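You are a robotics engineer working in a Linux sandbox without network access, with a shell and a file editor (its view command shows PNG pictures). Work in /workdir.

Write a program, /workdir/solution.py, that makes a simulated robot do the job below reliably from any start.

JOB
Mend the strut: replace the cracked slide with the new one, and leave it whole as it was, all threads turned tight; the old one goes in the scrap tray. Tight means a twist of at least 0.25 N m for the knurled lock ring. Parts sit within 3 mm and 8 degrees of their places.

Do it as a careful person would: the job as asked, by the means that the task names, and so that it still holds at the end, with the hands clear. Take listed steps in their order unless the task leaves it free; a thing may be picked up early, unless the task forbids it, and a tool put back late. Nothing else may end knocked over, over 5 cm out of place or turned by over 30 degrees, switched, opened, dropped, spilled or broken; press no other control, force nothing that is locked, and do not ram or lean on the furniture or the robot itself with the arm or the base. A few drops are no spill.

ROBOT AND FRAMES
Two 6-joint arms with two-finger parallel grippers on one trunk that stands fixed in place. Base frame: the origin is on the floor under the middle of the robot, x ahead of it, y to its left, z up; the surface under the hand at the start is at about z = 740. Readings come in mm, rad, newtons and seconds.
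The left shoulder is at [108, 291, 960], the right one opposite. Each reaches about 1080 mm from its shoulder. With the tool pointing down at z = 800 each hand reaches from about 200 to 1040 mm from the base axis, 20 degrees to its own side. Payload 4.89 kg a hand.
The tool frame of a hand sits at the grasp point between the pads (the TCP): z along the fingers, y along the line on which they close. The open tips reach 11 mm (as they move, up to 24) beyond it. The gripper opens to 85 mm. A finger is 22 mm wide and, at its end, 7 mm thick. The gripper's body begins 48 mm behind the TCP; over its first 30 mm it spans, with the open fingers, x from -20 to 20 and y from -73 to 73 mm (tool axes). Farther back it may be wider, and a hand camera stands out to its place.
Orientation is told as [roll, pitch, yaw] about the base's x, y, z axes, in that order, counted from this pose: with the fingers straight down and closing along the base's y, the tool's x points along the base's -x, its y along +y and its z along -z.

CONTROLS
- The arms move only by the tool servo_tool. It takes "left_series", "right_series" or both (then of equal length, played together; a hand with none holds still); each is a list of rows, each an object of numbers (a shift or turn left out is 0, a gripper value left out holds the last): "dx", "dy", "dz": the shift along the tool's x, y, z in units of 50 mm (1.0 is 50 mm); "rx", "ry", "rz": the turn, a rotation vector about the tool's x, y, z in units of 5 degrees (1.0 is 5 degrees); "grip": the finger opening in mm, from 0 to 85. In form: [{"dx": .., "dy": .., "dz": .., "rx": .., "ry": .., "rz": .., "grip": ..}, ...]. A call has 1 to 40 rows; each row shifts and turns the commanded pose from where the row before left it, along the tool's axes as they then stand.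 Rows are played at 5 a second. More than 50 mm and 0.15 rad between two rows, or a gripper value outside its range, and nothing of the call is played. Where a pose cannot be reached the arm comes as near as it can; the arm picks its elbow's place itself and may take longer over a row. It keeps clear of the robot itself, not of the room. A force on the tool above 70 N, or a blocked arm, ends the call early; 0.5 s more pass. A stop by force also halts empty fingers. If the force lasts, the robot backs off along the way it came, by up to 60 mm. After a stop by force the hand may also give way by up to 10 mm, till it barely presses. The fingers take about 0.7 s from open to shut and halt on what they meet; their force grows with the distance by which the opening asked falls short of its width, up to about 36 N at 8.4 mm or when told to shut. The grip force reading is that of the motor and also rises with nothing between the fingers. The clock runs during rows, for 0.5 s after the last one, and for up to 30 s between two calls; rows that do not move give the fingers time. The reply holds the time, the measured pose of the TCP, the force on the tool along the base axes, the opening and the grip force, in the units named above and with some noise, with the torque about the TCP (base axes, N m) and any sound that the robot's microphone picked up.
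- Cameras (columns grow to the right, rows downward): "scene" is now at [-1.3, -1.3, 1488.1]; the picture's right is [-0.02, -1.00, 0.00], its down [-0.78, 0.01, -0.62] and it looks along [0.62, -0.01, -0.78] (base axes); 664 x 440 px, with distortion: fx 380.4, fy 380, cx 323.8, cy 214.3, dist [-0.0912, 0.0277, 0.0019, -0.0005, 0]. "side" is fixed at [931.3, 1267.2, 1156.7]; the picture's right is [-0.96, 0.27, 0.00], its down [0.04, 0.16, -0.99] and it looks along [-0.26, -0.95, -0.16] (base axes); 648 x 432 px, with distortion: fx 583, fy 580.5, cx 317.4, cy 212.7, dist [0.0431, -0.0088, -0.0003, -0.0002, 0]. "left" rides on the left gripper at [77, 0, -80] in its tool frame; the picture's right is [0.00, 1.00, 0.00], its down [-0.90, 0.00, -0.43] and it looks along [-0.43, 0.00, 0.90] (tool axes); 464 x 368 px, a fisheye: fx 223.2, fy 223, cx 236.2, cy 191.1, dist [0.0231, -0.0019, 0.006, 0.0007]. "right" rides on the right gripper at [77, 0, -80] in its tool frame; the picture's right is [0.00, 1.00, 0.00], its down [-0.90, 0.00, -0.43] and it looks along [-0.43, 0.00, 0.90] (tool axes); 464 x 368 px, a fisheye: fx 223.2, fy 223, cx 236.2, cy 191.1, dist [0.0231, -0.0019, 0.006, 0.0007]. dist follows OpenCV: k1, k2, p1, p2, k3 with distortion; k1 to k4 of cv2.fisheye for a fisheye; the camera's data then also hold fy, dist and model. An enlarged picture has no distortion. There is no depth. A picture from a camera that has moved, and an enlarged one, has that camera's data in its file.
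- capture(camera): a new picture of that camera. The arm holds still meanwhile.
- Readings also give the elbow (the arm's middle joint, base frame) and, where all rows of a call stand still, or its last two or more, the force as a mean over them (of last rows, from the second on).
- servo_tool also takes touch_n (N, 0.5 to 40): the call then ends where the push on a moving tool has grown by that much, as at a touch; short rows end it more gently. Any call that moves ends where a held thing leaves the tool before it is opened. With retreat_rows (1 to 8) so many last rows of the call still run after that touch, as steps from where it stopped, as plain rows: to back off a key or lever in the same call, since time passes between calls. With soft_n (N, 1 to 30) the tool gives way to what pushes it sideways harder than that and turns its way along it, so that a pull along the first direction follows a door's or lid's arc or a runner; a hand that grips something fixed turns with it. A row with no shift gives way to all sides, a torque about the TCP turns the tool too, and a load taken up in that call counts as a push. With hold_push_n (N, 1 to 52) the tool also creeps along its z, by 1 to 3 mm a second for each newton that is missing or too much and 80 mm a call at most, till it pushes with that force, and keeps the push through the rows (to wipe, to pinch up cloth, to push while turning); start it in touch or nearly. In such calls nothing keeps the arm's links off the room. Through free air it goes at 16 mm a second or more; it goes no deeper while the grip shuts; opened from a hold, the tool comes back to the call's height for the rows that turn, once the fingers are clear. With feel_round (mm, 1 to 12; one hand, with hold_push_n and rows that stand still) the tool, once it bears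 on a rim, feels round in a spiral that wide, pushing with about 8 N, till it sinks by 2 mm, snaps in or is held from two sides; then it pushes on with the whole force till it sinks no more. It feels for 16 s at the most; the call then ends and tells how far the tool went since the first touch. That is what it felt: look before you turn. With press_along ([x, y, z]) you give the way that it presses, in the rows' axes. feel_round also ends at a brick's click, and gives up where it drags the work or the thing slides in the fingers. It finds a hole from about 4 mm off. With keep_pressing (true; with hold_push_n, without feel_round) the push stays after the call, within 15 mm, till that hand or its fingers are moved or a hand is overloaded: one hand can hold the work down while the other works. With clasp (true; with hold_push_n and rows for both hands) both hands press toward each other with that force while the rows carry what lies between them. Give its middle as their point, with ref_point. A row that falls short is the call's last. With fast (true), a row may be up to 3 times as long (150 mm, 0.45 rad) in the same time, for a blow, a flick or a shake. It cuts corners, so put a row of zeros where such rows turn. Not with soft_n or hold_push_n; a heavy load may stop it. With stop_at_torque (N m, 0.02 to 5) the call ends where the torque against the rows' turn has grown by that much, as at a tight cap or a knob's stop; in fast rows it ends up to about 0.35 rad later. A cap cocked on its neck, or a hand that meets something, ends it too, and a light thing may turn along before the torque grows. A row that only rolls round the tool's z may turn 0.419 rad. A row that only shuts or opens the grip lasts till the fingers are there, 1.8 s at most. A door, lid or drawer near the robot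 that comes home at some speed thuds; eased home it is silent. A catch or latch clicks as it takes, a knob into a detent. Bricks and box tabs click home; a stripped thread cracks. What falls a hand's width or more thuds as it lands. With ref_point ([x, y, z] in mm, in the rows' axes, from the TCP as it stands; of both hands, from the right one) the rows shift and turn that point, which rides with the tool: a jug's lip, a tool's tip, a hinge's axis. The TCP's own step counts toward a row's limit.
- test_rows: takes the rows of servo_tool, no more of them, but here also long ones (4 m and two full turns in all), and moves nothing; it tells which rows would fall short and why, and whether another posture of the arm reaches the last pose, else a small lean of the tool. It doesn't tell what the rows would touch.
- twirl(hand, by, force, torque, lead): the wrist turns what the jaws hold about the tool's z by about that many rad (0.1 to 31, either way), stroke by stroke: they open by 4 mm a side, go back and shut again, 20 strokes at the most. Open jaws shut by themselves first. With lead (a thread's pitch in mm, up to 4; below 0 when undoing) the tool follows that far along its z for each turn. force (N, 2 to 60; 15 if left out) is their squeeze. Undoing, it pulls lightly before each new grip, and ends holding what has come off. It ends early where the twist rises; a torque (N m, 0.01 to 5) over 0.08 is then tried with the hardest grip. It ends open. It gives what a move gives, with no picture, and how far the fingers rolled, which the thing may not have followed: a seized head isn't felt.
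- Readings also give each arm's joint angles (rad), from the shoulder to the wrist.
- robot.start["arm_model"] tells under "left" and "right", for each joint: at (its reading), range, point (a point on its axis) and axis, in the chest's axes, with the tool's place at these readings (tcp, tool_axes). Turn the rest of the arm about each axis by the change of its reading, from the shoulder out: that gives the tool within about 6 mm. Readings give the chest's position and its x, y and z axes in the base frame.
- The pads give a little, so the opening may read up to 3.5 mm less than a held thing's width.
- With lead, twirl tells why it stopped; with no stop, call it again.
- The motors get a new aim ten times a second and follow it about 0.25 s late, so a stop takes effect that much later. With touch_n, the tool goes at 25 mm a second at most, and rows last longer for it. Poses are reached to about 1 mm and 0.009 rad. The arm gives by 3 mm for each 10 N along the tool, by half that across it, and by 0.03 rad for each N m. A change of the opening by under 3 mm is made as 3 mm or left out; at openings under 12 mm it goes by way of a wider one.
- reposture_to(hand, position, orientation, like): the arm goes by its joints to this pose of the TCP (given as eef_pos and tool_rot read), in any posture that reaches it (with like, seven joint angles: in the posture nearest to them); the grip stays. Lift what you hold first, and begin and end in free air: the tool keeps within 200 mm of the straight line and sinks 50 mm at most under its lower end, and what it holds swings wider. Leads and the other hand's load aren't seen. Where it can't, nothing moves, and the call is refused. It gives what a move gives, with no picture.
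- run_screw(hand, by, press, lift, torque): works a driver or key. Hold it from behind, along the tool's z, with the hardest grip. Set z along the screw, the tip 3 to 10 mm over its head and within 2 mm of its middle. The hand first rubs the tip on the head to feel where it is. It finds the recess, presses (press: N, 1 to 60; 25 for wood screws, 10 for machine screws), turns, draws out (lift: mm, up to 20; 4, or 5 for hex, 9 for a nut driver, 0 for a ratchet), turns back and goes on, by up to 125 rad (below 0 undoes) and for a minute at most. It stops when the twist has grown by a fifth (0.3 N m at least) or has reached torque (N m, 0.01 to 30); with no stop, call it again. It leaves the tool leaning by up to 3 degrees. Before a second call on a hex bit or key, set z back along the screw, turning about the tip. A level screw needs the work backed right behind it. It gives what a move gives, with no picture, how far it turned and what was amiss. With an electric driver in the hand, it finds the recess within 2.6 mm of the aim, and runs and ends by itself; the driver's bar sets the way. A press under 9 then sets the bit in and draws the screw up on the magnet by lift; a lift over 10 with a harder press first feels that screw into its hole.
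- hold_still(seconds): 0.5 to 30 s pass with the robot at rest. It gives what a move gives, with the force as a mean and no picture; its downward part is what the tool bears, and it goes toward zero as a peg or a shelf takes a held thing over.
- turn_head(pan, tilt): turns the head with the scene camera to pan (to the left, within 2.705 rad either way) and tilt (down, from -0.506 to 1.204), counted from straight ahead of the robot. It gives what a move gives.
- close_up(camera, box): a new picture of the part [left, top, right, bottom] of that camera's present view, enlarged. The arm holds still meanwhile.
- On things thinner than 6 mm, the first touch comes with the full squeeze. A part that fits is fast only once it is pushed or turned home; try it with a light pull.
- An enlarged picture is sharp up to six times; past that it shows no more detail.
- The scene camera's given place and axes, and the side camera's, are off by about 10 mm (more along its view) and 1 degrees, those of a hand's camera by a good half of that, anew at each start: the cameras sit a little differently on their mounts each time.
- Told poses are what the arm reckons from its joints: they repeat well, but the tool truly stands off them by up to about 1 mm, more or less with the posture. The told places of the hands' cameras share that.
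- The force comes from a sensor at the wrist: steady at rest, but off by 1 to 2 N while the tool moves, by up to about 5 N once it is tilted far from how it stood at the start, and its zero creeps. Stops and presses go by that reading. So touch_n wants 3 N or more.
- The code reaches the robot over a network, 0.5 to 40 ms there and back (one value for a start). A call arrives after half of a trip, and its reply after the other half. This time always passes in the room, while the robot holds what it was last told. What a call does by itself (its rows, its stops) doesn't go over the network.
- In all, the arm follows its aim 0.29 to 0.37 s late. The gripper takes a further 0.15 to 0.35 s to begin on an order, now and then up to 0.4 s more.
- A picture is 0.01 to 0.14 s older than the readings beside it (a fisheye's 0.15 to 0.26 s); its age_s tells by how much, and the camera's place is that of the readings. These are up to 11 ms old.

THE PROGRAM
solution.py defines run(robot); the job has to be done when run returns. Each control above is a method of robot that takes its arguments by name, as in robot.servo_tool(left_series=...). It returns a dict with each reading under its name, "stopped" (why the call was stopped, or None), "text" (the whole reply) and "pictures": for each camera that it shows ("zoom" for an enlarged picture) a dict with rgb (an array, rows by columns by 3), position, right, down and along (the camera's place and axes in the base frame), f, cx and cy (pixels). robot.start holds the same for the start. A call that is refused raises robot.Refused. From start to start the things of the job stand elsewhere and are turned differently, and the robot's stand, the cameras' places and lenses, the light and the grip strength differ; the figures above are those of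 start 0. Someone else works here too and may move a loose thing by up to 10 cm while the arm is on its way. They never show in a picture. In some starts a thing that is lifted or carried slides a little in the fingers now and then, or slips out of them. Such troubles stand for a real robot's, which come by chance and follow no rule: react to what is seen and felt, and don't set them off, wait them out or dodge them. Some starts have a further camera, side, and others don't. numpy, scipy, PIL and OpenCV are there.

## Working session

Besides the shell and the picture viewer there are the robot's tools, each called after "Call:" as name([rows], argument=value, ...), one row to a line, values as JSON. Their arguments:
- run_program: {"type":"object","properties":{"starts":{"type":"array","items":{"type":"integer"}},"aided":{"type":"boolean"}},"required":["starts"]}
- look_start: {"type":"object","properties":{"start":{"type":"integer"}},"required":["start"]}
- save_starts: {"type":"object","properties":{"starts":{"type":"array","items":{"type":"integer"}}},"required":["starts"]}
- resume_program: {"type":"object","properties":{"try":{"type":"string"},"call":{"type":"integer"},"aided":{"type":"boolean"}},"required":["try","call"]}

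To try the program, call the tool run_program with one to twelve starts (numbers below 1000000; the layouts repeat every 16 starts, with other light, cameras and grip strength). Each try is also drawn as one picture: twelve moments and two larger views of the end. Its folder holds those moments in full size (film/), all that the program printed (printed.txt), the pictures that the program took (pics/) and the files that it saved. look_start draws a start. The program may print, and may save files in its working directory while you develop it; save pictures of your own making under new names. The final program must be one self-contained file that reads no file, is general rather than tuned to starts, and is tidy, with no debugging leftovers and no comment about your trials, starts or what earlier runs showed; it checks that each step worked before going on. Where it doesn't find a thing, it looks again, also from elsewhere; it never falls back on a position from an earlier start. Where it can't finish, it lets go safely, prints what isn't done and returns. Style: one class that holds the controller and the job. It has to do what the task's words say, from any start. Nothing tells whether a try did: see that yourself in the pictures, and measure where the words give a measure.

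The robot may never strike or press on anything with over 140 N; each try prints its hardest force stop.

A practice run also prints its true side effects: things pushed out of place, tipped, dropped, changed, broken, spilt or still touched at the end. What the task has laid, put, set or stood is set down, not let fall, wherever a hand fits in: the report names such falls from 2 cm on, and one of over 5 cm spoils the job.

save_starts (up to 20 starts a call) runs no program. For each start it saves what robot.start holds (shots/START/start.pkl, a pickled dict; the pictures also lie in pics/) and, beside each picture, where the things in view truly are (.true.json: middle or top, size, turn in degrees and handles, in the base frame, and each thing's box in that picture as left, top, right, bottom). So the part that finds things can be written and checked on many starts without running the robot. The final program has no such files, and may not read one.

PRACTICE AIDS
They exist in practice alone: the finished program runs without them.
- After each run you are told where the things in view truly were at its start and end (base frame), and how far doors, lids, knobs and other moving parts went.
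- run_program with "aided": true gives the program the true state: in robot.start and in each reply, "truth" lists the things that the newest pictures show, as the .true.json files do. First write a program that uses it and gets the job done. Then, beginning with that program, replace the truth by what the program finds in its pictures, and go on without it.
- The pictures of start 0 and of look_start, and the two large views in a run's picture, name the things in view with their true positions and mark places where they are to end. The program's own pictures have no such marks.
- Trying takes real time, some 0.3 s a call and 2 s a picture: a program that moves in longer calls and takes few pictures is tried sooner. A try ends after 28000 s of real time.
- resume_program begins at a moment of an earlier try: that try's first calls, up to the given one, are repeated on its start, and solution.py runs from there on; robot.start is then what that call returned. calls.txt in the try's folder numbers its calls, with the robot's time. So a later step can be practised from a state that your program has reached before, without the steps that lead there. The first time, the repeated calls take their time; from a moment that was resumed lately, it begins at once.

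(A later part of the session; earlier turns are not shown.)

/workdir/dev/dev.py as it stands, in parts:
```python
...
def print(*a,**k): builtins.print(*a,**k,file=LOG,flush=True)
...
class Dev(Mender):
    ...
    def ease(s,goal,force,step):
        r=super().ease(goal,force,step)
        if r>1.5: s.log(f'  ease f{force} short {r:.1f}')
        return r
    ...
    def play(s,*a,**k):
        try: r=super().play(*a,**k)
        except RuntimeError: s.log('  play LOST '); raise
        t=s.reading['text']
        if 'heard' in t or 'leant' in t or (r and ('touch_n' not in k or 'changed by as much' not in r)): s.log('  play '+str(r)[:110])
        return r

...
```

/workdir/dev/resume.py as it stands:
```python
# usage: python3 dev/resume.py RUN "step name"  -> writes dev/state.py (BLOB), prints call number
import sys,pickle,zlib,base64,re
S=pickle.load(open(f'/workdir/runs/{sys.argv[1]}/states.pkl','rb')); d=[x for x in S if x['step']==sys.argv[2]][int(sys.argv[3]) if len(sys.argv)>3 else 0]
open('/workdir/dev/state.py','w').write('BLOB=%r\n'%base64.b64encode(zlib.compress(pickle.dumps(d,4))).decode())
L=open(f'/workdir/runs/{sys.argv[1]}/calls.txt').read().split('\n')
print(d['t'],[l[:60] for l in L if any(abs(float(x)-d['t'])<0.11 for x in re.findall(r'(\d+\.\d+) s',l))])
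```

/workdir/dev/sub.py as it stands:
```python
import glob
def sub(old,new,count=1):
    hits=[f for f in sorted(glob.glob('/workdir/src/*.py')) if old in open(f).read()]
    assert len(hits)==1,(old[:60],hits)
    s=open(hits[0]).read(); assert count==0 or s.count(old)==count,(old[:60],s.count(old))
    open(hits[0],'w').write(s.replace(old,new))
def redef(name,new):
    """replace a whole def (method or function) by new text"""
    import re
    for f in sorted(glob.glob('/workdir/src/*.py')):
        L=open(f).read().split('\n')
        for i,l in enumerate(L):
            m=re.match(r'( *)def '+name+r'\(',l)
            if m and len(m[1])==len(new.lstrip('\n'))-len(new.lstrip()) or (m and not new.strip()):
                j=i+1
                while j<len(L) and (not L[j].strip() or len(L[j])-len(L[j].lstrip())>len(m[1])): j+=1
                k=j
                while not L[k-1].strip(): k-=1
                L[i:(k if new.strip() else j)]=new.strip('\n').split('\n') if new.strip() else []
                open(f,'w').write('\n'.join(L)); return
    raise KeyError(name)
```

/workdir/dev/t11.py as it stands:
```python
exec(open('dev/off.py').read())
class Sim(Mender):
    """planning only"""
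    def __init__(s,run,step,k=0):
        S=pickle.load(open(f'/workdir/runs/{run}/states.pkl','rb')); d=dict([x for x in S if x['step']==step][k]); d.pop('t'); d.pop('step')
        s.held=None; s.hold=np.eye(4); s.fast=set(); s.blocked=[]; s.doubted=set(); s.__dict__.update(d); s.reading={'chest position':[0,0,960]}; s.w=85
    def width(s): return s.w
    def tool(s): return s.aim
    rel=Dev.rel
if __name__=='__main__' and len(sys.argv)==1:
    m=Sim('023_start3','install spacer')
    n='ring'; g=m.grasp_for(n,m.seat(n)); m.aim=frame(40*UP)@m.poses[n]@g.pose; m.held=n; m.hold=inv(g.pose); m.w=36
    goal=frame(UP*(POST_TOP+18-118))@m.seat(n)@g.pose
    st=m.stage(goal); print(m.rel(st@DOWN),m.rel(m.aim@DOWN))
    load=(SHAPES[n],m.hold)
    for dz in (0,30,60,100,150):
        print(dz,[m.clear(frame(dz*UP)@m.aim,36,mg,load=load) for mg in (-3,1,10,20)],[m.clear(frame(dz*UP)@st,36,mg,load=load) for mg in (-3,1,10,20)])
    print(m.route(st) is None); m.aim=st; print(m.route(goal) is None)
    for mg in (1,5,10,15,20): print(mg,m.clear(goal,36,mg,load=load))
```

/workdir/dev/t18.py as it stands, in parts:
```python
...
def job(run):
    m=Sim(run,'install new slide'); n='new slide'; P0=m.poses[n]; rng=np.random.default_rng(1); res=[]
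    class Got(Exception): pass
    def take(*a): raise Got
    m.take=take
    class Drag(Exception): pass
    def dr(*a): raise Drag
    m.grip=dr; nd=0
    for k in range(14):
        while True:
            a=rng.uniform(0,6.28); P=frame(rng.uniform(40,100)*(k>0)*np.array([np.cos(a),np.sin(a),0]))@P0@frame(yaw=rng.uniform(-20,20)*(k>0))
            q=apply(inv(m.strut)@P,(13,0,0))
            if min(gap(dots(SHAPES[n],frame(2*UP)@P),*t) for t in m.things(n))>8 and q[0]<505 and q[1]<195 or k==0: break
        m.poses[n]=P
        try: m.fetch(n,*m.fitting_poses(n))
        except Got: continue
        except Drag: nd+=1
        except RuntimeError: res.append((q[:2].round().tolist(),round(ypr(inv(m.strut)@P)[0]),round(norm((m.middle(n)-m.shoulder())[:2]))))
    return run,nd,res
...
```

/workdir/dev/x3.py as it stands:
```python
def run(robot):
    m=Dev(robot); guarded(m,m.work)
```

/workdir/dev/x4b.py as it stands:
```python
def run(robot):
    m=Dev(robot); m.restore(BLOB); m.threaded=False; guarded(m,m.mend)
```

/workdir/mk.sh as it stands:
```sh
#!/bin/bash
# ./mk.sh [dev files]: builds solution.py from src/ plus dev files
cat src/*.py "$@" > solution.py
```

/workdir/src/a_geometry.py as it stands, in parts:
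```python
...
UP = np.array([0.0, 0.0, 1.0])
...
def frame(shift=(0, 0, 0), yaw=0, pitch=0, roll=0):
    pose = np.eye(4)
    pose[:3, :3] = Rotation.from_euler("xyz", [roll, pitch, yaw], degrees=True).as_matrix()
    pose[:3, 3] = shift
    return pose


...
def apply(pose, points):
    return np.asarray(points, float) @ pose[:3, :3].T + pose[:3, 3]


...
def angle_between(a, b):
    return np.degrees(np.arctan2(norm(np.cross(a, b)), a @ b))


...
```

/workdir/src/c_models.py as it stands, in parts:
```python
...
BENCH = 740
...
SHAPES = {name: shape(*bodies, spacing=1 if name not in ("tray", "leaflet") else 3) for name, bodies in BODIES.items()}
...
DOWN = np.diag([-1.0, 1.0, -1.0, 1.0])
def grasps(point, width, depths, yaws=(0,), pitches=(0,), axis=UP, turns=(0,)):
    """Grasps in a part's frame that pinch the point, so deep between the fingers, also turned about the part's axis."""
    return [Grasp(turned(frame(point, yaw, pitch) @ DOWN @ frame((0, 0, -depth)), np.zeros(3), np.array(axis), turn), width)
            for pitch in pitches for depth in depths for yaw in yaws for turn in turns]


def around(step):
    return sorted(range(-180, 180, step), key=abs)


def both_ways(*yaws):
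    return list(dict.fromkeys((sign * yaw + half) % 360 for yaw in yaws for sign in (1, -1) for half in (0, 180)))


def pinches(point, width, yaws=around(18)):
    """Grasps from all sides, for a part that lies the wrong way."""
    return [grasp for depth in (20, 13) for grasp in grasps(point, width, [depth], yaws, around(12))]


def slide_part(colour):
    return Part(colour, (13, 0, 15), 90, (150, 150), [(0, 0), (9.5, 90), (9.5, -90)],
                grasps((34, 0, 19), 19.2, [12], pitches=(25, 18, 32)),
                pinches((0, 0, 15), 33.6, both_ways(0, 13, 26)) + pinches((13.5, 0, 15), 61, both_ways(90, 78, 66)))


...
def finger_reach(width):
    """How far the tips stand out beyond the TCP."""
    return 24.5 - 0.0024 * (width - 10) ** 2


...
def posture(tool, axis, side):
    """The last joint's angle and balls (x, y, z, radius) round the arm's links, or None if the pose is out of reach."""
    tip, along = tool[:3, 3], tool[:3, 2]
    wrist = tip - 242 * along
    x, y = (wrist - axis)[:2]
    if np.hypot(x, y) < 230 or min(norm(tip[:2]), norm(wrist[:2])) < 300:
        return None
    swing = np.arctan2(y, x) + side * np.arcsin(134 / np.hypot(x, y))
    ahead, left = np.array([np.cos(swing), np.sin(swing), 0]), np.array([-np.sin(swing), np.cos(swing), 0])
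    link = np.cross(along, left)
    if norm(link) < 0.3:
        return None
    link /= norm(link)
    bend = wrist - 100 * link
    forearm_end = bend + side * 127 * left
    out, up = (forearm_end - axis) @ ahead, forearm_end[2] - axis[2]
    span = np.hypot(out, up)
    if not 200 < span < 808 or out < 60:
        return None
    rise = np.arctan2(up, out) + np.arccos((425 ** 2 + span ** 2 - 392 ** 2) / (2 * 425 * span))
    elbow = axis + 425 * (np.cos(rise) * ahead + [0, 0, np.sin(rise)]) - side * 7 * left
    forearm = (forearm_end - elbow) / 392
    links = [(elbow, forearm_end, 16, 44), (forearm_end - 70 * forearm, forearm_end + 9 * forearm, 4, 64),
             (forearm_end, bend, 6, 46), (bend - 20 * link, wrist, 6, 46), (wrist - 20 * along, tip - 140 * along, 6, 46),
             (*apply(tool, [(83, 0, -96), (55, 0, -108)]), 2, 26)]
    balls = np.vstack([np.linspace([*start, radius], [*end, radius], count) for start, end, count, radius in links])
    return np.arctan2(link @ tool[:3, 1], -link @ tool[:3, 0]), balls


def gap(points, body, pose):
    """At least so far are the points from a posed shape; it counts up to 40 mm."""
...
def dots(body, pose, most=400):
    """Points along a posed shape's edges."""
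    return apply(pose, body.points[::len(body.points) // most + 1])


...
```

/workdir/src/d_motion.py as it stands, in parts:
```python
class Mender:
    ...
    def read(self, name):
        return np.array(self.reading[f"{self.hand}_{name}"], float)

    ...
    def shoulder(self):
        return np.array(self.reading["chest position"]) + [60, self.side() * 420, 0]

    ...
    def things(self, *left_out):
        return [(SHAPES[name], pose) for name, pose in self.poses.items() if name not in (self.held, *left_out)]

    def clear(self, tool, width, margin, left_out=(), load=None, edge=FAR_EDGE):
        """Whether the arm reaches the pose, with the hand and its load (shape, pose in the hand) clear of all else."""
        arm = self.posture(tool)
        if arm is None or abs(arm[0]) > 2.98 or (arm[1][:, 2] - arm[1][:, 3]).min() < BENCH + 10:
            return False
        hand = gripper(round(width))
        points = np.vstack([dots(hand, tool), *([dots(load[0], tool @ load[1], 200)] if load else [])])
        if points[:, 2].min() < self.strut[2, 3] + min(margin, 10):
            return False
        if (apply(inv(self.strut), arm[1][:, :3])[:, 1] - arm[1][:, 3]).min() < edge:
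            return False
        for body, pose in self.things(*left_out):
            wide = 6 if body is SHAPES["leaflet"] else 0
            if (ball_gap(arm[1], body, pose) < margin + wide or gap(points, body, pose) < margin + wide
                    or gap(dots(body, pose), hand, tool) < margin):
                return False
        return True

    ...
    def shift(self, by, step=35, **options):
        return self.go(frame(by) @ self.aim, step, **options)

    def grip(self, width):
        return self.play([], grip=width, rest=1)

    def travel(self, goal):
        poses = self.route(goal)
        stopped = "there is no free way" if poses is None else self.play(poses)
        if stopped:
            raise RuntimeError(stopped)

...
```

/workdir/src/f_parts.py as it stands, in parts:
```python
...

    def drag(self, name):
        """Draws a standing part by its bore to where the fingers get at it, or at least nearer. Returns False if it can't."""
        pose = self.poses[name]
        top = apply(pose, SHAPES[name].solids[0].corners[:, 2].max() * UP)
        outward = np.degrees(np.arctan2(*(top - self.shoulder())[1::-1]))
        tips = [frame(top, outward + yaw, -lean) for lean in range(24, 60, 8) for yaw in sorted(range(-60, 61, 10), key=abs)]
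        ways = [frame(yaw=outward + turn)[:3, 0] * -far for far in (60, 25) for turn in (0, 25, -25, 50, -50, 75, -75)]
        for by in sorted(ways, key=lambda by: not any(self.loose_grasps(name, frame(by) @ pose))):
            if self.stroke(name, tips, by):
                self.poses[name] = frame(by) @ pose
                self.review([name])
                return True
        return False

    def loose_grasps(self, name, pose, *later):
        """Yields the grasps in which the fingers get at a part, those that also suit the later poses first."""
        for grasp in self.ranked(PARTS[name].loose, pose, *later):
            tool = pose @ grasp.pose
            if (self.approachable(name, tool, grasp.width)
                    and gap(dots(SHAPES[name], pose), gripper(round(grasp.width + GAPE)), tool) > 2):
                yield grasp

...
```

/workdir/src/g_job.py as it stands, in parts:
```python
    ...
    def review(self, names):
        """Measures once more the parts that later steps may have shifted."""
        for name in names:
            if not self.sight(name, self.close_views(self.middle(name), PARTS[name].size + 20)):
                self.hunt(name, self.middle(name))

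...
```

```bash
cd /workdir; python3 - <<'E'
exec(open('dev/sub.py').read())
sub('''        tips = [frame(top, outward + yaw, -lean) for lean in range(24, 60, 8) for yaw in sorted(range(-60, 61, 10), key=abs)]
''','''        tips = [frame(top, outward + yaw, -lean) @ frame((-3, 0, 0))
                for lean in range(24, 55, 3) for yaw in sorted(range(-60, 61, 5), key=abs)]
''')
sub("if not 200 < span < 808 or","if not 200 < span < 811 or")
sub("(arm[1][:, 2] - arm[1][:, 3]).min() < BENCH + 10","(arm[1][:, 2] - arm[1][:, 3]).min() < BENCH + 6")
sub('''pinches((0, 0, 15), 33.6, both_ways(0, 13, 26)) + pinches((13.5, 0, 15), 61, both_ways(90, 78, 66)))''',
'''pinches((0, 0, 15), 33.6, both_ways(0, 13, 26)) + pinches((13.5, 0, 15), 61, both_ways(90, 78, 66))
                + grasps((34, 0, 19), 19.2, (14, 19), pitches=range(-6, 64, 6)))''')
E
grep -n "frame(yaw=0" src/*; python3 - <<'E'
import sys; sys.argv.append('x')
exec(open('/workdir/dev/t11.py').read())
print(apply(frame((0,0,0),0,-48)@frame((-3,0,0)),[(0,0,0),(-11,0,0)]).round(1), (frame((0,0,0),0,-48)@DOWN)[:3,2], (frame((0,0,0),0,25)@DOWN)[:3,2])
E
sed -i "s/range(14)/range(24)/" dev/t18.py; time python3 dev/t18.py
```

```text
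[[ -2.    0.   -2.2]
 [ -9.4   0.  -10.4]] [ 0.74  0.   -0.67] [-0.42  0.   -0.91]
('039_start1', 0, [([418.0, 21.0], 156, 1067), ([415.0, -14.0], 156, 1056), ([404.0, 25.0], 153, 1054), ([377.0, -77.0], 161, 1008)])
('037_start3', 6, [([503.0, -52.0], -170, 1072), ([500.0, -87.0], -170, 1071), ([478.0, -137.0], -173, 1053)])
('039_start4', 7, [])
('039_start5', 0, [])
('039_start8', 1, [([406.0, 57.0], -158, 1084), ([403.0, 22.0], -157, 1078), ([396.0, 70.0], -145, 1076), ([382.0, -28.0], -160, 1052), ([404.0, 52.0], -142, 1081)])
('039_start13', 7, [([412.0, 54.0], -69, 1106), ([409.0, 20.0], -69, 1096), ([396.0, 57.0], -72, 1092), ([403.0, 71.0], -56, 1101), ([382.0, 112.0], -63, 1091), ([386.0, -32.0], -72, 1067), ([379.0, -0.0], -67, 1064), ([410.0, 54.0], -54, 1104), ([372.0, -42.0], -64, 1050)])
real	3m3.277s
user	5m15.229s
sys	0m0.135s
```

```bash
cd /workdir; python3 dev/resume.py 043_start17 "install new slide"; ./mk.sh dev/dev.py dev/state.py dev/x4b.py
```

```text
375.2 ['193 375.2 s servo_tool', '194 375.3 s close_up']
```

Call:
resume_program(try="043_start17", call=193, aided=true)

```text
start 17: the program ran to its end; ended at 474 s after 38 calls; force stops 0; side effects: none; picture: runs/046_start17/film.png
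truly, at the start (base frame, mm): new slide middle [1014.0, -188.0, 755.0], turned -25.0 degrees; brace tube middle [804.0, -195.0, 808.0], turned -180.0 degrees; brace pin middle [710.0, -184.0, 808.0], turned -180.0 degrees; spacer sleeve middle [680.0, -195.0, 833.0], turned -180.0 degrees; strap collar middle [670.0, -195.0, 851.0], turned -180.0 degrees; knurled lock ring middle [680.0, -195.0, 866.0], turned -180.0 degrees; eye cap middle [680.0, -195.0, 907.0], turned -180.0 degrees; cracked slide middle [694.0, -195.0, 807.0], turned -180.0 degrees; scrap tray top [386.0, -190.0, 744.0], turned -164.0 degrees; set screw box middle [390.0, -470.0, 762.0], turned 177.0 degrees
truly, at the end (base frame, mm): new slide middle [1085.0, -147.0, 755.0], turned -27.0 degrees; brace tube middle [805.0, -101.0, 753.0], turned 180.0 degrees; brace pin middle [651.0, -94.0, 747.0], turned 180.0 degrees; spacer sleeve middle [588.0, -94.0, 751.0], turned -180.0 degrees; strap collar middle [790.0, -42.0, 747.0], turned -180.0 degrees; knurled lock ring middle [721.0, -41.0, 748.0], turned -144.0 degrees; eye cap middle [619.0, -33.0, 767.0], turned 180.0 degrees; cracked slide middle [386.0, -189.0, 759.0], turned -180.0 degrees; scrap tray top [386.0, -190.0, 744.0], turned -164.0 degrees; piping strip middle [1250.0, -266.0, 762.0], turned -180.0 degrees; piping strip middle [1250.0, -94.0, 762.0], turned -180.0 degrees; piping strip middle [1294.0, -265.0, 762.0], turned -180.0 degrees; piping strip middle [1294.0, -93.0, 762.0], turned -180.0 degrees; seam tape roll middle [1130.0, -460.0, 746.0], turned 90.0 degrees; strut leaflet middle [713.0, -395.0, 873.0], turned 171.0 degrees; vinyl bolster middle [1366.0, -179.0, 760.0], turned -180.0 degrees
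FAILED RuntimeError('too many tries with the new slide')
```

```bash
cd /workdir; cut -c1-170 runs/046_start17/log.txt | grep -v "^    loose\|^    post" | head -40
```

```text
== 375s install new slide
    NOT THERE new slide
    HUNT new slide [416.8  42.1   0.2] [153.1  -0.2  -0. ] err [ 0.3  0.8 -0.2] 0 tilt 0
    rearrange new slide
new slide: the new slide lies where the fingers can't take it
408.2   RECOVER held None: p [337.7   4.4 128.1] [-87.3   8.6  35.2] F [1.3 0.1 0.4] Mz 0.01 w 33.7 
== 421s install new slide
    rearrange new slide
new slide: the new slide lies where the fingers can't take it
420.7   RECOVER held None: p [337.8   4.6 188.2] [-87.3   8.6  35.2] F [ 1.5 -0.4  0.2] Mz 0.05 w 47.5 
== 429s install new slide
    rearrange new slide
new slide: the new slide lies where the fingers can't take it
429.1   RECOVER held None: p [338.2   4.4 229.9] [-87.3   8.6  35.2] F [ 1.1 -0.2 -0.8] Mz 0.02 w 61.7 
== 437s install new slide
    rearrange new slide
new slide: the new slide lies where the fingers can't take it
436.8   RECOVER held None: p [338.2   4.4 229.9] [-87.3   8.6  35.2] F [ 1.  -0.1 -1.2] Mz 0.02 w 76.6 
== 444s install new slide
    rearrange new slide
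new slide: the new slide lies where the fingers can't take it
444.4   RECOVER held None: p [338.2   4.4 229.9] [-87.3   8.6  35.2] F [ 1.  0. -1.] Mz -0.01 w 85.1 
== 452s install new slide
    rearrange new slide
new slide: the new slide lies where the fingers can't take it
451.7   RECOVER held None: p [338.2   4.4 229.9] [-87.3   8.6  35.2] F [ 1.  -0.3 -0.8] Mz 0.02 w 85.1 
== 459s install new slide
    rearrange new slide
new slide: the new slide lies where the fingers can't take it
459.1   RECOVER held None: p [338.2   4.4 229.9] [-87.3   8.6  35.2] F [ 1.2 -0.2 -0.9] Mz 0.04 w 85.1 
== 466s install new slide
    rearrange new slide
new slide: the new slide lies where the fingers can't take it
466.4   RECOVER held None: p [338.2   4.4 229.9] [-87.3   8.6  35.2] F [ 0.9 -0.2 -0.8] Mz 0.01 w 85.1 
Traceback (most recent call last):
  File "solution.py", line 1871, in guarded
    try: f()
         ~^^
  File "solution.py", line 1745, in mend
    raise RuntimeError(f"too many tries with the {step[1]}")
```

```bash
cd /workdir; python3 - <<'E'
exec(open('dev/sub.py').read())
sub('''
                + grasps((34, 0, 19), 19.2, (14, 19), pitches=range(-6, 64, 6)))''',''')''')
redef('stroke','''
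    def stroke(self, name, tips, by, opening=0):
        """Draws the fingertips along from the first of the poses with room: pinching the part, or shut and pressing on it.

        Returns False if there is no room for that.
        """
        swept = np.vstack([dots(SHAPES[name], frame(by * share + 2 * UP) @ self.poses[name]) for share in (0.5, 1)])
        if any(gap(swept, *thing) < 0 for thing in self.things(name)):
            return False
        for tool in (tip @ DOWN @ frame((0, 0, -finger_reach(opening))) for tip in tips):
            if all(self.clear(frame(shift) @ tool, opening, 1.5, [name]) for shift in (0 * UP, 30 * UP, by / 2, by)):
                press = {} if opening else {"hold_push_n": 6, "press_along": (-tool[2, :3]).tolist()}
                self.grip(opening)
                self.travel(frame(20 * UP) @ tool)
                self.force_zero = self.read("ft_force")
                self.ease(tool if opening else frame(-8 * UP) @ tool, 3, 1.5)
                self.grip(0) if opening else self.play([], rest=3, **press)
                self.shift(by, 1.2, **press)
                if opening:
                    self.grip(opening)
                self.shift(30 * UP, 3)
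                self.grip(50)
                return True
        return False
''')
redef('drag','''
    def drag(self, name):
        """Draws a standing part by its bore or its fork to where the fingers get at it, or at least nearer.

        Returns False if it can't.
        """
        pose = self.poses[name]
        top = apply(pose, SHAPES[name].solids[0].corners[:, 2].max() * UP)
        outward = np.degrees(np.arctan2(*(top - self.shoulder())[1::-1]))
        leans = [frame(yaw=outward + yaw, pitch=-lean) for lean in range(24, 55, 3) for yaw in around(5) if abs(yaw) <= 60]
        bore = [frame(top) @ lean @ frame((-3, 0, 0)) for lean in leans]
        fork = [frame(apply(pose, (36, 0, 20))) @ lean for lean in leans
                if "slide" in name and angle_between(lean[:3, 1], -pose[:3, 1]) < 38]
        ways = [frame(yaw=outward + turn)[:3, 0] * -far for far in (60, 25) for turn in (0, 25, -25, 50, -50, 75, -75)]
        for by in sorted(ways, key=lambda by: not any(self.loose_grasps(name, frame(by) @ pose))):
            if self.stroke(name, fork, by, 54) or self.stroke(name, bore, by):
                self.poses[name] = frame(by) @ pose
                self.review([name])
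                return True
        return False
''')
E
time python3 dev/t18.py;  ./mk.sh dev/dev.py dev/state.py dev/x4b.py
```

```text
('039_start1', 7, [([415.0, -14.0], 156, 1056), ([394.0, -64.0], 154, 1026), ([377.0, -77.0], 161, 1008)])
('037_start3', 7, [([500.0, -87.0], -170, 1071), ([478.0, -137.0], -173, 1053)])
('039_start4', 7, [])
('039_start5', 0, [])
('039_start8', 7, [([404.0, 52.0], -142, 1081)])
('039_start13', 7, [([412.0, 54.0], -69, 1106), ([409.0, 20.0], -69, 1096), ([396.0, 57.0], -72, 1092), ([403.0, 71.0], -56, 1101), ([382.0, 112.0], -63, 1091), ([386.0, -32.0], -72, 1067), ([379.0, -0.0], -67, 1064), ([410.0, 54.0], -54, 1104), ([372.0, -42.0], -64, 1050)])
real	3m20.271s
user	5m43.034s
sys	0m0.223s
```

Call:
resume_program(try="043_start17", call=193, aided=true)

```text
start 17: the program ran to its end; ended at 873 s after 259 calls; force stops 0; side effects: none; picture: runs/047_start17/film.png
truly, at the start (base frame, mm): new slide middle [1014.0, -188.0, 755.0], turned -25.0 degrees; brace tube middle [804.0, -195.0, 808.0], turned -180.0 degrees; brace pin middle [710.0, -184.0, 808.0], turned -180.0 degrees; spacer sleeve middle [680.0, -195.0, 833.0], turned -180.0 degrees; strap collar middle [670.0, -195.0, 851.0], turned -180.0 degrees; knurled lock ring middle [680.0, -195.0, 866.0], turned -180.0 degrees; eye cap middle [680.0, -195.0, 907.0], turned -180.0 degrees; cracked slide middle [694.0, -195.0, 807.0], turned -180.0 degrees; scrap tray top [386.0, -190.0, 744.0], turned -164.0 degrees; set screw box middle [390.0, -470.0, 762.0], turned 177.0 degrees
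truly, at the end (base frame, mm): new slide middle [693.0, -196.0, 807.0], turned 178.0 degrees; brace tube middle [804.0, -196.0, 808.0], turned -180.0 degrees; brace pin middle [710.0, -186.0, 808.0], turned -180.0 degrees; spacer sleeve middle [680.0, -194.0, 833.0], turned 180.0 degrees; strap collar middle [670.0, -194.0, 851.0], turned -180.0 degrees; knurled lock ring middle [680.0, -195.0, 866.0], turned -155.0 degrees; eye cap middle [680.0, -195.0, 907.0], turned -180.0 degrees; cracked slide middle [386.0, -189.0, 759.0], turned -180.0 degrees; scrap tray top [386.0, -190.0, 744.0], turned -164.0 degrees; scrap tray middle [386.0, -190.0, 755.0], turned -164.0 degrees; set screw box middle [390.0, -470.0, 762.0], turned 177.0 degrees; strut leaflet middle [713.0, -395.0, 873.0], turned 171.0 degrees
```

```bash
cd /workdir; cut -c1-170 runs/047_start17/log.txt | grep -v "^    loose\|^    post\|ease f3" | head -40
```

```text
== 375s install new slide
    NOT THERE new slide
    HUNT new slide [416.8  42.    0.2] [153.1  -0.1  -0.1] err [ 0.3  0.7 -0.1] 0 tilt 0
    rearrange new slide
    STROKE new slide
    sight new slide [365.2  39.8   0.1] [168.1  -0.2   0. ] err [ 0.6  2.2 -0.2] -6 tilt 0
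    sight new slide [365.3  39.5   0. ] [174.4   0.4   0.2] err [ 0.3  0.5 -0.5] 0 tilt 0
496.1   ease f5 short 4.4: p [38.9 -0.  81.9] [ 0.1 25.   0. ] F [-0.7 -0.1  0.8] Mz 0.01 w 19.1 
    sight new slide [ 0.2  0.6 51.9] [0.6 0.2 0.1] err [ 0.6  0.4 -0.8] 1 tilt 0
== 501s install tube
    sight tube [30.8 93.9 14.5] [ -0.4   0.1 -14.1] err [ 0.6 -0.   0.6] -0 tilt 15
    seated tube 0.61 [29.7  0.1 68.3] [ 0.2 -0.1  0.4] err [ 0.4  0.1 -0.1] 0 tilt 0
    sight tube [29.7  0.1 68.3] [ 0.2 -0.1  0.4] err [ 0.4  0.1 -0.1] 0 tilt 0
== 545s install pin
    sight pin [-29.4  90.2   7.8] [ 0.2 -0.1  0.2] err [0.4 0.6 0.1] 0 tilt 90
    seated pin 0.61 [29.8 -1.2 68.1] [ 0.1 -0.1 -3.2] err [ 0.4  1.2 -0.1] 0 tilt 94
    sight pin [29.8 -1.2 68.1] [ 0.1 -0.1 -3.2] err [ 0.4  1.2 -0.1] 0 tilt 94
== 575s install spacer
    sight spacer [-92.2 100.6   0.5] [-0.   0.8 -0.2] err [ 0.7  0.4 -0.3] -0 tilt 0
609.9   ease f5 short 4.7: p [  1.   -0.3 117.1] [ 0.  -0.1  0. ] F [ 0.8 -0.5  0.5] Mz 0.0 w 28.4 
    sight spacer [ 0.2  0.4 82.1] [-0.1  0.3 -0. ] err [ 0.9  0.2 -0.5] -0 tilt 1
== 615s install collar
    sight collar [120.5 152.5   0.5] [-0.2 -0.3  0.1] err [ 0.9  0.2 -0.2] -0 tilt 0
    sight collar [  0.    0.2 104.2] [-0.2  0.1 -0. ] err [ 0.4  0.  -0.5] -0 tilt 0
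== 653s install ring
    sight ring [ 40.9 153.2   0.7] [-0.   0.2 -0.1] err [ 0.7 -0.1  0. ] -36 tilt 0
    sight ring [ -0.   -0.  122.8] [-0.  0. -0.] err [0.6 0.7 0.1] -36 tilt 0
762.4   play stopped in row 12 (right hand): the torque grew by the amount asked; the commanded pose is now the measured on: p [ -0.4  -1.3 147.1] [74.8  0.1  0.3] F [ 1.
    twirl True the twist at the wrist rose to the torque asked for
    sight ring [  0.1  -0.1 118. ] [0.  0.1 0. ] err [ 0.7  0.7 -0.6] -25 tilt 0
== 788s install cap
    sight cap [-61.4 161.3   0.7] [-0.4 -0.1  0.1] err [ 0.3  0.1 -0.1] -0 tilt 0
811.8   ease f8 short 8.5: p [  1.3   0.  187.1] [-0.1  0.  -0.1] F [0. 0. 0.] Mz -0.01 w 30.4 
814.6   ease f13 short 8.3: p [  1.1  -0.1 186.9] [-0.1  0.  -0.1] F [-0.1 -0.5 -0.5] Mz -0.01 w 30.4 
816.7   play fell short: p [  1.2  -0.2 186.4] [-0.1  0.6 -0.1] F [ 1.2 -1.8  3.1] Mz -0.01 w 30.4 
817.7   play fell short: p [  1.1  -0.3 178.1] [-0.5  0.6  0.1] F [ 1.4  0.1 -0.6] Mz -0.01 w 30.4 
824.9   ease f5 short 2.9: p [  1.   -0.3 168.5] [-0.5  0.6  0.1] F [-0.1 -0.2  0.2] Mz -0.02 w 30.4 
    sight cap [  0.1   0.  141.9] [0.6 0.1 0. ] err [ 0.7 -0.2  0.2] 1 tilt 0
839.1   ease f4 short 1.6: p [ -0.1  -0.5 219.9] [-0.1  0.  -0.1] F [ 0.2  0.2 -0. ] Mz 0.0 w 0.0 
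840.8   play None: p [ -0.3  -0.8 218.9] [-0.1  0.  -0.1] F [-2.2 -0.6 14.6] Mz 0.0 w 0.0 heard: snap
```

```bash
cd /workdir; python3 - <<'E'
exec(open('dev/sub.py').read())
sub('''                press = {} if opening else {"hold_push_n": 6, "press_along": (-tool[2, :3]).tolist()}
''','')
sub('''                self.ease(tool if opening else frame(-8 * UP) @ tool, 3, 1.5)
                self.grip(0) if opening else self.play([], rest=3, **press)
                self.shift(by, 1.2, **press)
                if opening:
                    self.grip(opening)
''','''                if opening:
                    self.ease(tool, 3, 1.5)
                    self.grip(0)
                    self.shift(by, 1.2)
                    self.grip(opening)
                else:
                    press = {"hold_push_n": 6, "press_along": (-tool[2, :3]).tolist()}
                    self.ease(frame(-8 * UP) @ tool, 3, 1.5)
                    self.play([], rest=3, **press)
                    self.shift(by, 1.2, **press)
''')
E
./mk.sh dev/dev.py dev/x3.py; python3 -m py_compile solution.py; df -h /workdir | tail -1; du -sh runs; cat dev/short.py
```

```text
/dev/vda        252G  5.9G   76G   8% /
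4.3G	runs
import sys,re
L=open(f'/workdir/runs/{sys.argv[1]}/log.txt').read().split('\n'); out=[]; step=''; eases=0
for l in L:
    l=re.sub(r'\[ +','[',re.sub(r' +',' ',l.strip()))
    if l.startswith('=='):
        if eases>3: out.append(f'{step}: {eases} stops')
        step=l[3:].replace('install ','+').replace('remove ','-'); eases=0; continue
    if not l or re.match(r'(loose|post|seated|twirl True|rearrange new slide)',l) or re.search('heard: (pop|snap)|torque grew|RECOVER',l): continue
    if ' ease ' in l: eases+=1; continue
    if l.startswith('sight'):
        m=re.search(r'err \[(.*?)\]',l)
        if not m or max(abs(float(x)) for x in m[1].split())<3: continue
    if l.startswith('inhand'):
        if max(map(float,re.search(r'\[(.*?)\]',l)[1].split()))>=0.5: l='slid '+l.split(' [')[0][7:]+' ['+l.split(' [')[2]
    l=re.sub(r' F \[.*?\] Mz \S+','',l); l=re.sub(r'stopped in row.*hand\): ','',l)
    if 'has left the fingers' in l: continue
    out.append((step+': ' if not l.startswith('cpu') else '')+l[:125])
n=int(sys.argv[2]); print('##',sys.argv[1],out[-1]); print('\n'.join(out[:-1][:n]),end='\n' if len(out)>1 else '')
```

Call:
run_program(starts=[47,48,49,50,51,52,53,54,55,56], aided=true)

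```text
start 47: the program ran to its end; ended at 806 s after 439 calls; force stops 0; side effects: none; picture: runs/048_start47/film.png
truly, at the start (base frame, mm): new slide middle [1014.0, 488.0, 755.0], turned -83.0 degrees; brace tube middle [777.0, 218.0, 808.0], turned -135.0 degrees; brace pin middle [703.0, 159.0, 808.0], turned -135.0 degrees; spacer sleeve middle [689.0, 131.0, 833.0], turned -135.0 degrees; strap collar middle [682.0, 124.0, 851.0], turned -135.0 degrees; knurled lock ring middle [689.0, 131.0, 866.0], turned -135.0 degrees; eye cap middle [689.0, 131.0, 907.0], turned -135.0 degrees; cracked slide middle [699.0, 140.0, 807.0], turned -135.0 degrees; scrap tray top [479.0, 95.0, 744.0], turned -137.0 degrees; scrap tray middle [479.0, 95.0, 755.0], turned -137.0 degrees; strut leaflet middle [866.0, -11.0, 873.0], turned -130.0 degrees; set screw box middle [679.0, -269.0, 762.0], turned -138.0 degrees
truly, at the end (base frame, mm): new slide middle [699.0, 140.0, 807.0], turned -135.0 degrees; brace tube middle [777.0, 219.0, 808.0], turned -135.0 degrees; brace pin middle [703.0, 159.0, 808.0], turned -134.0 degrees; spacer sleeve middle [690.0, 131.0, 833.0], turned -135.0 degrees; strap collar middle [682.0, 124.0, 851.0], turned -135.0 degrees; knurled lock ring middle [689.0, 131.0, 866.0], turned 17.0 degrees; eye cap middle [689.0, 131.0, 907.0], turned -135.0 degrees; cracked slide middle [477.0, 94.0, 759.0], turned -135.0 degrees; scrap tray top [479.0, 95.0, 744.0], turned -137.0 degrees; scrap tray middle [479.0, 95.0, 755.0], turned -137.0 degrees; strut leaflet middle [866.0, -11.0, 873.0], turned -130.0 degrees; set screw box middle [679.0, -269.0, 762.0], turned -138.0 degrees

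start 48: the program ran to its end; ended at 862 s after 464 calls; force stops 0; side effects: none; picture: runs/048_start48/film.png
truly, at the start (base frame, mm): new slide middle [885.0, 205.0, 755.0], turned 53.0 degrees; brace tube middle [777.0, 218.0, 808.0], turned -135.0 degrees; brace pin middle [703.0, 159.0, 808.0], turned -135.0 degrees; spacer sleeve middle [689.0, 131.0, 833.0], turned -135.0 degrees; strap collar middle [682.0, 124.0, 851.0], turned -135.0 degrees; knurled lock ring middle [689.0, 131.0, 866.0], turned -135.0 degrees; eye cap middle [689.0, 131.0, 907.0], turned -135.0 degrees; cracked slide middle [699.0, 140.0, 807.0], turned -135.0 degrees; scrap tray top [458.0, -53.0, 744.0], turned -129.0 degrees; scrap tray middle [458.0, -53.0, 755.0], turned -129.0 degrees; set screw box middle [679.0, -269.0, 762.0], turned -138.0 degrees; strut leaflet middle [857.0, -22.0, 873.0], turned -133.0 degrees
truly, at the end (base frame, mm): new slide middle [699.0, 139.0, 807.0], turned -137.0 degrees; brace tube middle [778.0, 218.0, 808.0], turned -135.0 degrees; brace pin middle [704.0, 158.0, 808.0], turned -134.0 degrees; spacer sleeve middle [690.0, 131.0, 833.0], turned -136.0 degrees; strap collar middle [682.0, 124.0, 851.0], turned -135.0 degrees; knurled lock ring middle [689.0, 131.0, 866.0], turned -2.0 degrees; eye cap middle [689.0, 131.0, 907.0], turned -135.0 degrees; cracked slide middle [458.0, -54.0, 759.0], turned -135.0 degrees; scrap tray top [458.0, -53.0, 744.0], turned -129.0 degrees; scrap tray middle [458.0, -53.0, 755.0], turned -129.0 degrees; set screw box middle [679.0, -269.0, 762.0], turned -138.0 degrees; strut leaflet middle [857.0, -22.0, 873.0], turned -133.0 degrees

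start 49: the program ran to its end; ended at 1082 s after 585 calls; force stops 0; side effects: none; picture: runs/048_start49/film.png
truly, at the start (base frame, mm): new slide middle [1014.0, -188.0, 755.0], turned -25.0 degrees; brace tube middle [804.0, -195.0, 808.0], turned 180.0 degrees; brace pin middle [710.0, -184.0, 808.0], turned -180.0 degrees; spacer sleeve middle [680.0, -195.0, 833.0], turned 180.0 degrees; strap collar middle [670.0, -195.0, 851.0], turned 180.0 degrees; knurled lock ring middle [680.0, -195.0, 866.0], turned -180.0 degrees; eye cap middle [680.0, -195.0, 907.0], turned -180.0 degrees; cracked slide middle [694.0, -195.0, 807.0], turned 180.0 degrees; scrap tray top [386.0, -190.0, 744.0], turned -164.0 degrees; strut leaflet middle [713.0, -395.0, 873.0], turned 171.0 degrees; set screw box middle [390.0, -470.0, 762.0], turned 177.0 degrees
truly, at the end (base frame, mm): new slide middle [693.0, -196.0, 807.0], turned 179.0 degrees; brace tube middle [804.0, -196.0, 808.0], turned -180.0 degrees; brace pin middle [710.0, -186.0, 808.0], turned -180.0 degrees; spacer sleeve middle [680.0, -195.0, 833.0], turned 179.0 degrees; strap collar middle [670.0, -194.0, 851.0], turned -180.0 degrees; knurled lock ring middle [680.0, -195.0, 866.0], turned -157.0 degrees; eye cap middle [680.0, -195.0, 907.0], turned 179.0 degrees; cracked slide middle [385.0, -189.0, 759.0], turned -179.0 degrees; scrap tray top [386.0, -190.0, 744.0], turned -164.0 degrees; scrap tray middle [386.0, -190.0, 755.0], turned -164.0 degrees; set screw box middle [390.0, -470.0, 762.0], turned 177.0 degrees; strut leaflet middle [713.0, -395.0, 873.0], turned 171.0 degrees

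start 50: the program ran to its end; ended at 1411 s after 773 calls; force stops 0; side effects: none; picture: runs/048_start50/film.png
truly, at the start (base frame, mm): new slide middle [875.0, -104.0, 755.0], turned -95.0 degrees; brace tube middle [854.0, -245.0, 808.0], turned 180.0 degrees; brace pin middle [760.0, -234.0, 808.0], turned -180.0 degrees; spacer sleeve middle [730.0, -245.0, 833.0], turned 180.0 degrees; strap collar middle [720.0, -245.0, 851.0], turned 180.0 degrees; knurled lock ring middle [730.0, -245.0, 866.0], turned -180.0 degrees; eye cap middle [730.0, -245.0, 907.0], turned -180.0 degrees; cracked slide middle [744.0, -245.0, 807.0], turned 180.0 degrees; scrap tray top [428.0, -293.0, 744.0], turned -144.0 degrees; scrap tray middle [428.0, -293.0, 755.0], turned -144.0 degrees; set screw box middle [440.0, -520.0, 762.0], turned 177.0 degrees; strut leaflet middle [758.0, -428.0, 873.0], turned -179.0 degrees
truly, at the end (base frame, mm): new slide middle [744.0, -246.0, 807.0], turned 178.0 degrees; brace tube middle [854.0, -246.0, 808.0], turned -180.0 degrees; brace pin middle [760.0, -235.0, 807.0], turned -180.0 degrees; spacer sleeve middle [730.0, -245.0, 833.0], turned 12.0 degrees; strap collar middle [632.0, -145.0, 747.0], turned -180.0 degrees; knurled lock ring middle [644.0, -246.0, 748.0], turned -107.0 degrees; eye cap middle [666.0, -85.0, 767.0], turned -180.0 degrees; cracked slide middle [428.0, -293.0, 759.0], turned -180.0 degrees; scrap tray top [428.0, -293.0, 744.0], turned -144.0 degrees; strut leaflet middle [758.0, -428.0, 873.0], turned -179.0 degrees; scrap tray middle [428.0, -293.0, 755.0], turned -144.0 degrees; set screw box middle [440.0, -520.0, 762.0], turned 177.0 degrees
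FAILED RuntimeError('too many tries with the collar')

start 51: the program ran to its end; ended at 829 s after 434 calls; force stops 0; side effects: none; picture: runs/048_start51/film.png
truly, at the start (base frame, mm): new slide middle [1048.0, -461.0, 755.0], turned 9.0 degrees; brace tube middle [754.0, -395.0, 808.0], turned -180.0 degrees; brace pin middle [660.0, -384.0, 808.0], turned -180.0 degrees; spacer sleeve middle [630.0, -395.0, 833.0], turned -180.0 degrees; strap collar middle [620.0, -395.0, 851.0], turned -180.0 degrees; knurled lock ring middle [630.0, -395.0, 866.0], turned -180.0 degrees; eye cap middle [630.0, -395.0, 907.0], turned -180.0 degrees; cracked slide middle [644.0, -395.0, 807.0], turned -180.0 degrees; scrap tray top [416.0, -394.0, 744.0], turned 163.0 degrees; scrap tray middle [416.0, -394.0, 755.0], turned 163.0 degrees
truly, at the end (base frame, mm): new slide middle [644.0, -395.0, 807.0], turned 179.0 degrees; brace tube middle [754.0, -394.0, 808.0], turned -180.0 degrees; brace pin middle [660.0, -384.0, 808.0], turned 180.0 degrees; spacer sleeve middle [631.0, -395.0, 833.0], turned -180.0 degrees; strap collar middle [620.0, -394.0, 851.0], turned 180.0 degrees; knurled lock ring middle [630.0, -395.0, 866.0], turned -113.0 degrees; eye cap middle [630.0, -395.0, 907.0], turned -180.0 degrees; cracked slide middle [415.0, -393.0, 759.0], turned -180.0 degrees; scrap tray top [416.0, -394.0, 744.0], turned 163.0 degrees; scrap tray middle [416.0, -394.0, 755.0], turned 163.0 degrees; set screw box middle [340.0, -670.0, 762.0], turned 177.0 degrees; strut leaflet middle [722.0, -627.0, 873.0], turned -176.0 degrees

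start 52: the program ran to its end; ended at 875 s after 454 calls; force stops 0; side effects: none; picture: runs/048_start52/film.png
truly, at the start (base frame, mm): new slide middle [1088.0, -260.0, 755.0], turned 111.0 degrees; brace tube middle [754.0, -345.0, 808.0], turned -180.0 degrees; brace pin middle [660.0, -334.0, 808.0], turned -180.0 degrees; spacer sleeve middle [630.0, -345.0, 833.0], turned -180.0 degrees; strap collar middle [620.0, -345.0, 851.0], turned -180.0 degrees; knurled lock ring middle [630.0, -345.0, 866.0], turned -180.0 degrees; eye cap middle [630.0, -345.0, 907.0], turned -180.0 degrees; cracked slide middle [644.0, -345.0, 807.0], turned -180.0 degrees; scrap tray top [385.0, -308.0, 744.0], turned 150.0 degrees; strut leaflet middle [632.0, -560.0, 873.0], turned -177.0 degrees; scrap tray middle [385.0, -308.0, 755.0], turned 150.0 degrees
truly, at the end (base frame, mm): new slide middle [643.0, -345.0, 807.0], turned 179.0 degrees; brace tube middle [754.0, -346.0, 808.0], turned -180.0 degrees; brace pin middle [660.0, -335.0, 808.0], turned -180.0 degrees; spacer sleeve middle [631.0, -345.0, 833.0], turned -180.0 degrees; strap collar middle [620.0, -345.0, 851.0], turned 179.0 degrees; knurled lock ring middle [630.0, -345.0, 866.0], turned -117.0 degrees; eye cap middle [630.0, -345.0, 907.0], turned -179.0 degrees; cracked slide middle [384.0, -307.0, 759.0], turned 180.0 degrees; scrap tray top [385.0, -308.0, 744.0], turned 150.0 degrees; scrap tray middle [385.0, -308.0, 755.0], turned 150.0 degrees; set screw box middle [340.0, -620.0, 762.0], turned 177.0 degrees; strut leaflet middle [632.0, -560.0, 873.0], turned -177.0 degrees

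start 53: the program ran to its end; ended at 950 s after 527 calls; force stops 0; side effects: none; picture: runs/048_start53/film.png
truly, at the start (base frame, mm): new slide middle [1047.0, 408.0, 755.0], turned -136.0 degrees; brace tube middle [848.0, 218.0, 808.0], turned -135.0 degrees; brace pin middle [774.0, 159.0, 808.0], turned -135.0 degrees; spacer sleeve middle [760.0, 131.0, 833.0], turned -135.0 degrees; strap collar middle [753.0, 124.0, 851.0], turned -135.0 degrees; knurled lock ring middle [760.0, 131.0, 866.0], turned -135.0 degrees; eye cap middle [760.0, 131.0, 907.0], turned -135.0 degrees; cracked slide middle [770.0, 140.0, 807.0], turned -135.0 degrees; scrap tray top [622.0, -11.0, 744.0], turned -112.0 degrees
truly, at the end (base frame, mm): new slide middle [770.0, 139.0, 807.0], turned -137.0 degrees; brace tube middle [848.0, 217.0, 808.0], turned -135.0 degrees; brace pin middle [774.0, 158.0, 808.0], turned -134.0 degrees; spacer sleeve middle [760.0, 131.0, 833.0], turned -136.0 degrees; strap collar middle [752.0, 124.0, 851.0], turned -135.0 degrees; knurled lock ring middle [760.0, 131.0, 866.0], turned -33.0 degrees; eye cap middle [760.0, 131.0, 907.0], turned -136.0 degrees; cracked slide middle [621.0, -11.0, 759.0], turned -135.0 degrees; scrap tray top [622.0, -11.0, 744.0], turned -112.0 degrees; scrap tray middle [622.0, -11.0, 755.0], turned -112.0 degrees; set screw box middle [750.0, -269.0, 762.0], turned -138.0 degrees; strut leaflet middle [1002.0, 69.0, 873.0], turned -131.0 degrees

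start 54: the program ran to its end; ended at 849 s after 461 calls; force stops 0; side effects: none; picture: runs/048_start54/film.png
truly, at the start (base frame, mm): new slide middle [773.0, 666.0, 755.0], turned -138.0 degrees; brace tube middle [777.0, 431.0, 808.0], turned -135.0 degrees; brace pin middle [703.0, 372.0, 808.0], turned -135.0 degrees; spacer sleeve middle [689.0, 343.0, 833.0], turned -135.0 degrees; strap collar middle [682.0, 336.0, 851.0], turned -135.0 degrees; knurled lock ring middle [689.0, 343.0, 866.0], turned -135.0 degrees; eye cap middle [689.0, 343.0, 907.0], turned -135.0 degrees; cracked slide middle [699.0, 353.0, 807.0], turned -135.0 degrees; scrap tray top [607.0, 189.0, 744.0], turned -145.0 degrees; set screw box middle [679.0, -57.0, 762.0], turned -138.0 degrees; scrap tray middle [607.0, 189.0, 755.0], turned -145.0 degrees
truly, at the end (base frame, mm): new slide middle [699.0, 351.0, 807.0], turned -137.0 degrees; brace tube middle [778.0, 429.0, 808.0], turned -135.0 degrees; brace pin middle [704.0, 370.0, 808.0], turned -135.0 degrees; spacer sleeve middle [690.0, 343.0, 833.0], turned -135.0 degrees; strap collar middle [682.0, 336.0, 851.0], turned -135.0 degrees; knurled lock ring middle [689.0, 343.0, 866.0], turned -34.0 degrees; eye cap middle [689.0, 343.0, 907.0], turned -135.0 degrees; cracked slide middle [606.0, 188.0, 759.0], turned -135.0 degrees; scrap tray top [607.0, 189.0, 744.0], turned -145.0 degrees; scrap tray middle [607.0, 189.0, 755.0], turned -145.0 degrees; set screw box middle [679.0, -57.0, 762.0], turned -138.0 degrees; strut leaflet middle [945.0, 298.0, 873.0], turned -139.0 degrees

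start 55: the program ran to its end; ended at 839 s after 436 calls; force stops 0; side effects: none; picture: runs/048_start55/film.png
truly, at the start (base frame, mm): new slide middle [1059.0, 521.0, 755.0], turned 177.0 degrees; brace tube middle [848.0, 289.0, 808.0], turned -135.0 degrees; brace pin middle [774.0, 230.0, 808.0], turned -135.0 degrees; spacer sleeve middle [760.0, 202.0, 833.0], turned -135.0 degrees; strap collar middle [753.0, 194.0, 851.0], turned -135.0 degrees; knurled lock ring middle [760.0, 202.0, 866.0], turned -135.0 degrees; eye cap middle [760.0, 202.0, 907.0], turned -135.0 degrees; cracked slide middle [770.0, 211.0, 807.0], turned -135.0 degrees; scrap tray top [585.0, 108.0, 744.0], turned -135.0 degrees; scrap tray middle [585.0, 108.0, 755.0], turned -135.0 degrees; set screw box middle [750.0, -198.0, 762.0], turned -138.0 degrees
truly, at the end (base frame, mm): new slide middle [771.0, 211.0, 807.0], turned -137.0 degrees; brace tube middle [849.0, 289.0, 808.0], turned -135.0 degrees; brace pin middle [775.0, 230.0, 808.0], turned -135.0 degrees; spacer sleeve middle [760.0, 202.0, 833.0], turned -135.0 degrees; strap collar middle [752.0, 194.0, 851.0], turned -135.0 degrees; knurled lock ring middle [760.0, 202.0, 866.0], turned -39.0 degrees; eye cap middle [760.0, 202.0, 907.0], turned -134.0 degrees; cracked slide middle [585.0, 108.0, 759.0], turned -135.0 degrees; scrap tray top [585.0, 108.0, 744.0], turned -135.0 degrees; scrap tray middle [585.0, 108.0, 755.0], turned -135.0 degrees; set screw box middle [750.0, -198.0, 762.0], turned -138.0 degrees; strut leaflet middle [979.0, 128.0, 873.0], turned -127.0 degrees

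start 56: the program ran to its end; ended at 815 s after 423 calls; force stops 0; side effects: none; picture: runs/048_start56/film.png
truly, at the start (base frame, mm): new slide middle [1052.0, -302.0, 755.0], turned 21.0 degrees; brace tube middle [854.0, -345.0, 808.0], turned -180.0 degrees; brace pin middle [760.0, -334.0, 808.0], turned -180.0 degrees; spacer sleeve middle [730.0, -345.0, 833.0], turned -180.0 degrees; strap collar middle [720.0, -345.0, 851.0], turned -180.0 degrees; knurled lock ring middle [730.0, -345.0, 866.0], turned -180.0 degrees; eye cap middle [730.0, -345.0, 907.0], turned -180.0 degrees; cracked slide middle [744.0, -345.0, 807.0], turned -180.0 degrees; scrap tray top [493.0, -437.0, 744.0], turned -140.0 degrees; scrap tray middle [493.0, -437.0, 755.0], turned -140.0 degrees; set screw box middle [440.0, -620.0, 762.0], turned 177.0 degrees
truly, at the end (base frame, mm): new slide middle [743.0, -346.0, 807.0], turned 178.0 degrees; brace tube middle [854.0, -346.0, 808.0], turned -179.0 degrees; brace pin middle [760.0, -336.0, 808.0], turned -180.0 degrees; spacer sleeve middle [731.0, -344.0, 833.0], turned 180.0 degrees; strap collar middle [720.0, -344.0, 851.0], turned -180.0 degrees; knurled lock ring middle [730.0, -345.0, 866.0], turned -152.0 degrees; eye cap middle [730.0, -345.0, 907.0], turned 179.0 degrees; cracked slide middle [493.0, -435.0, 759.0], turned -180.0 degrees; scrap tray top [493.0, -437.0, 744.0], turned -140.0 degrees; scrap tray middle [493.0, -437.0, 755.0], turned -140.0 degrees; set screw box middle [440.0, -620.0, 762.0], turned 177.0 degrees; strut leaflet middle [849.0, -595.0, 873.0], turned -179.0 degrees
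```

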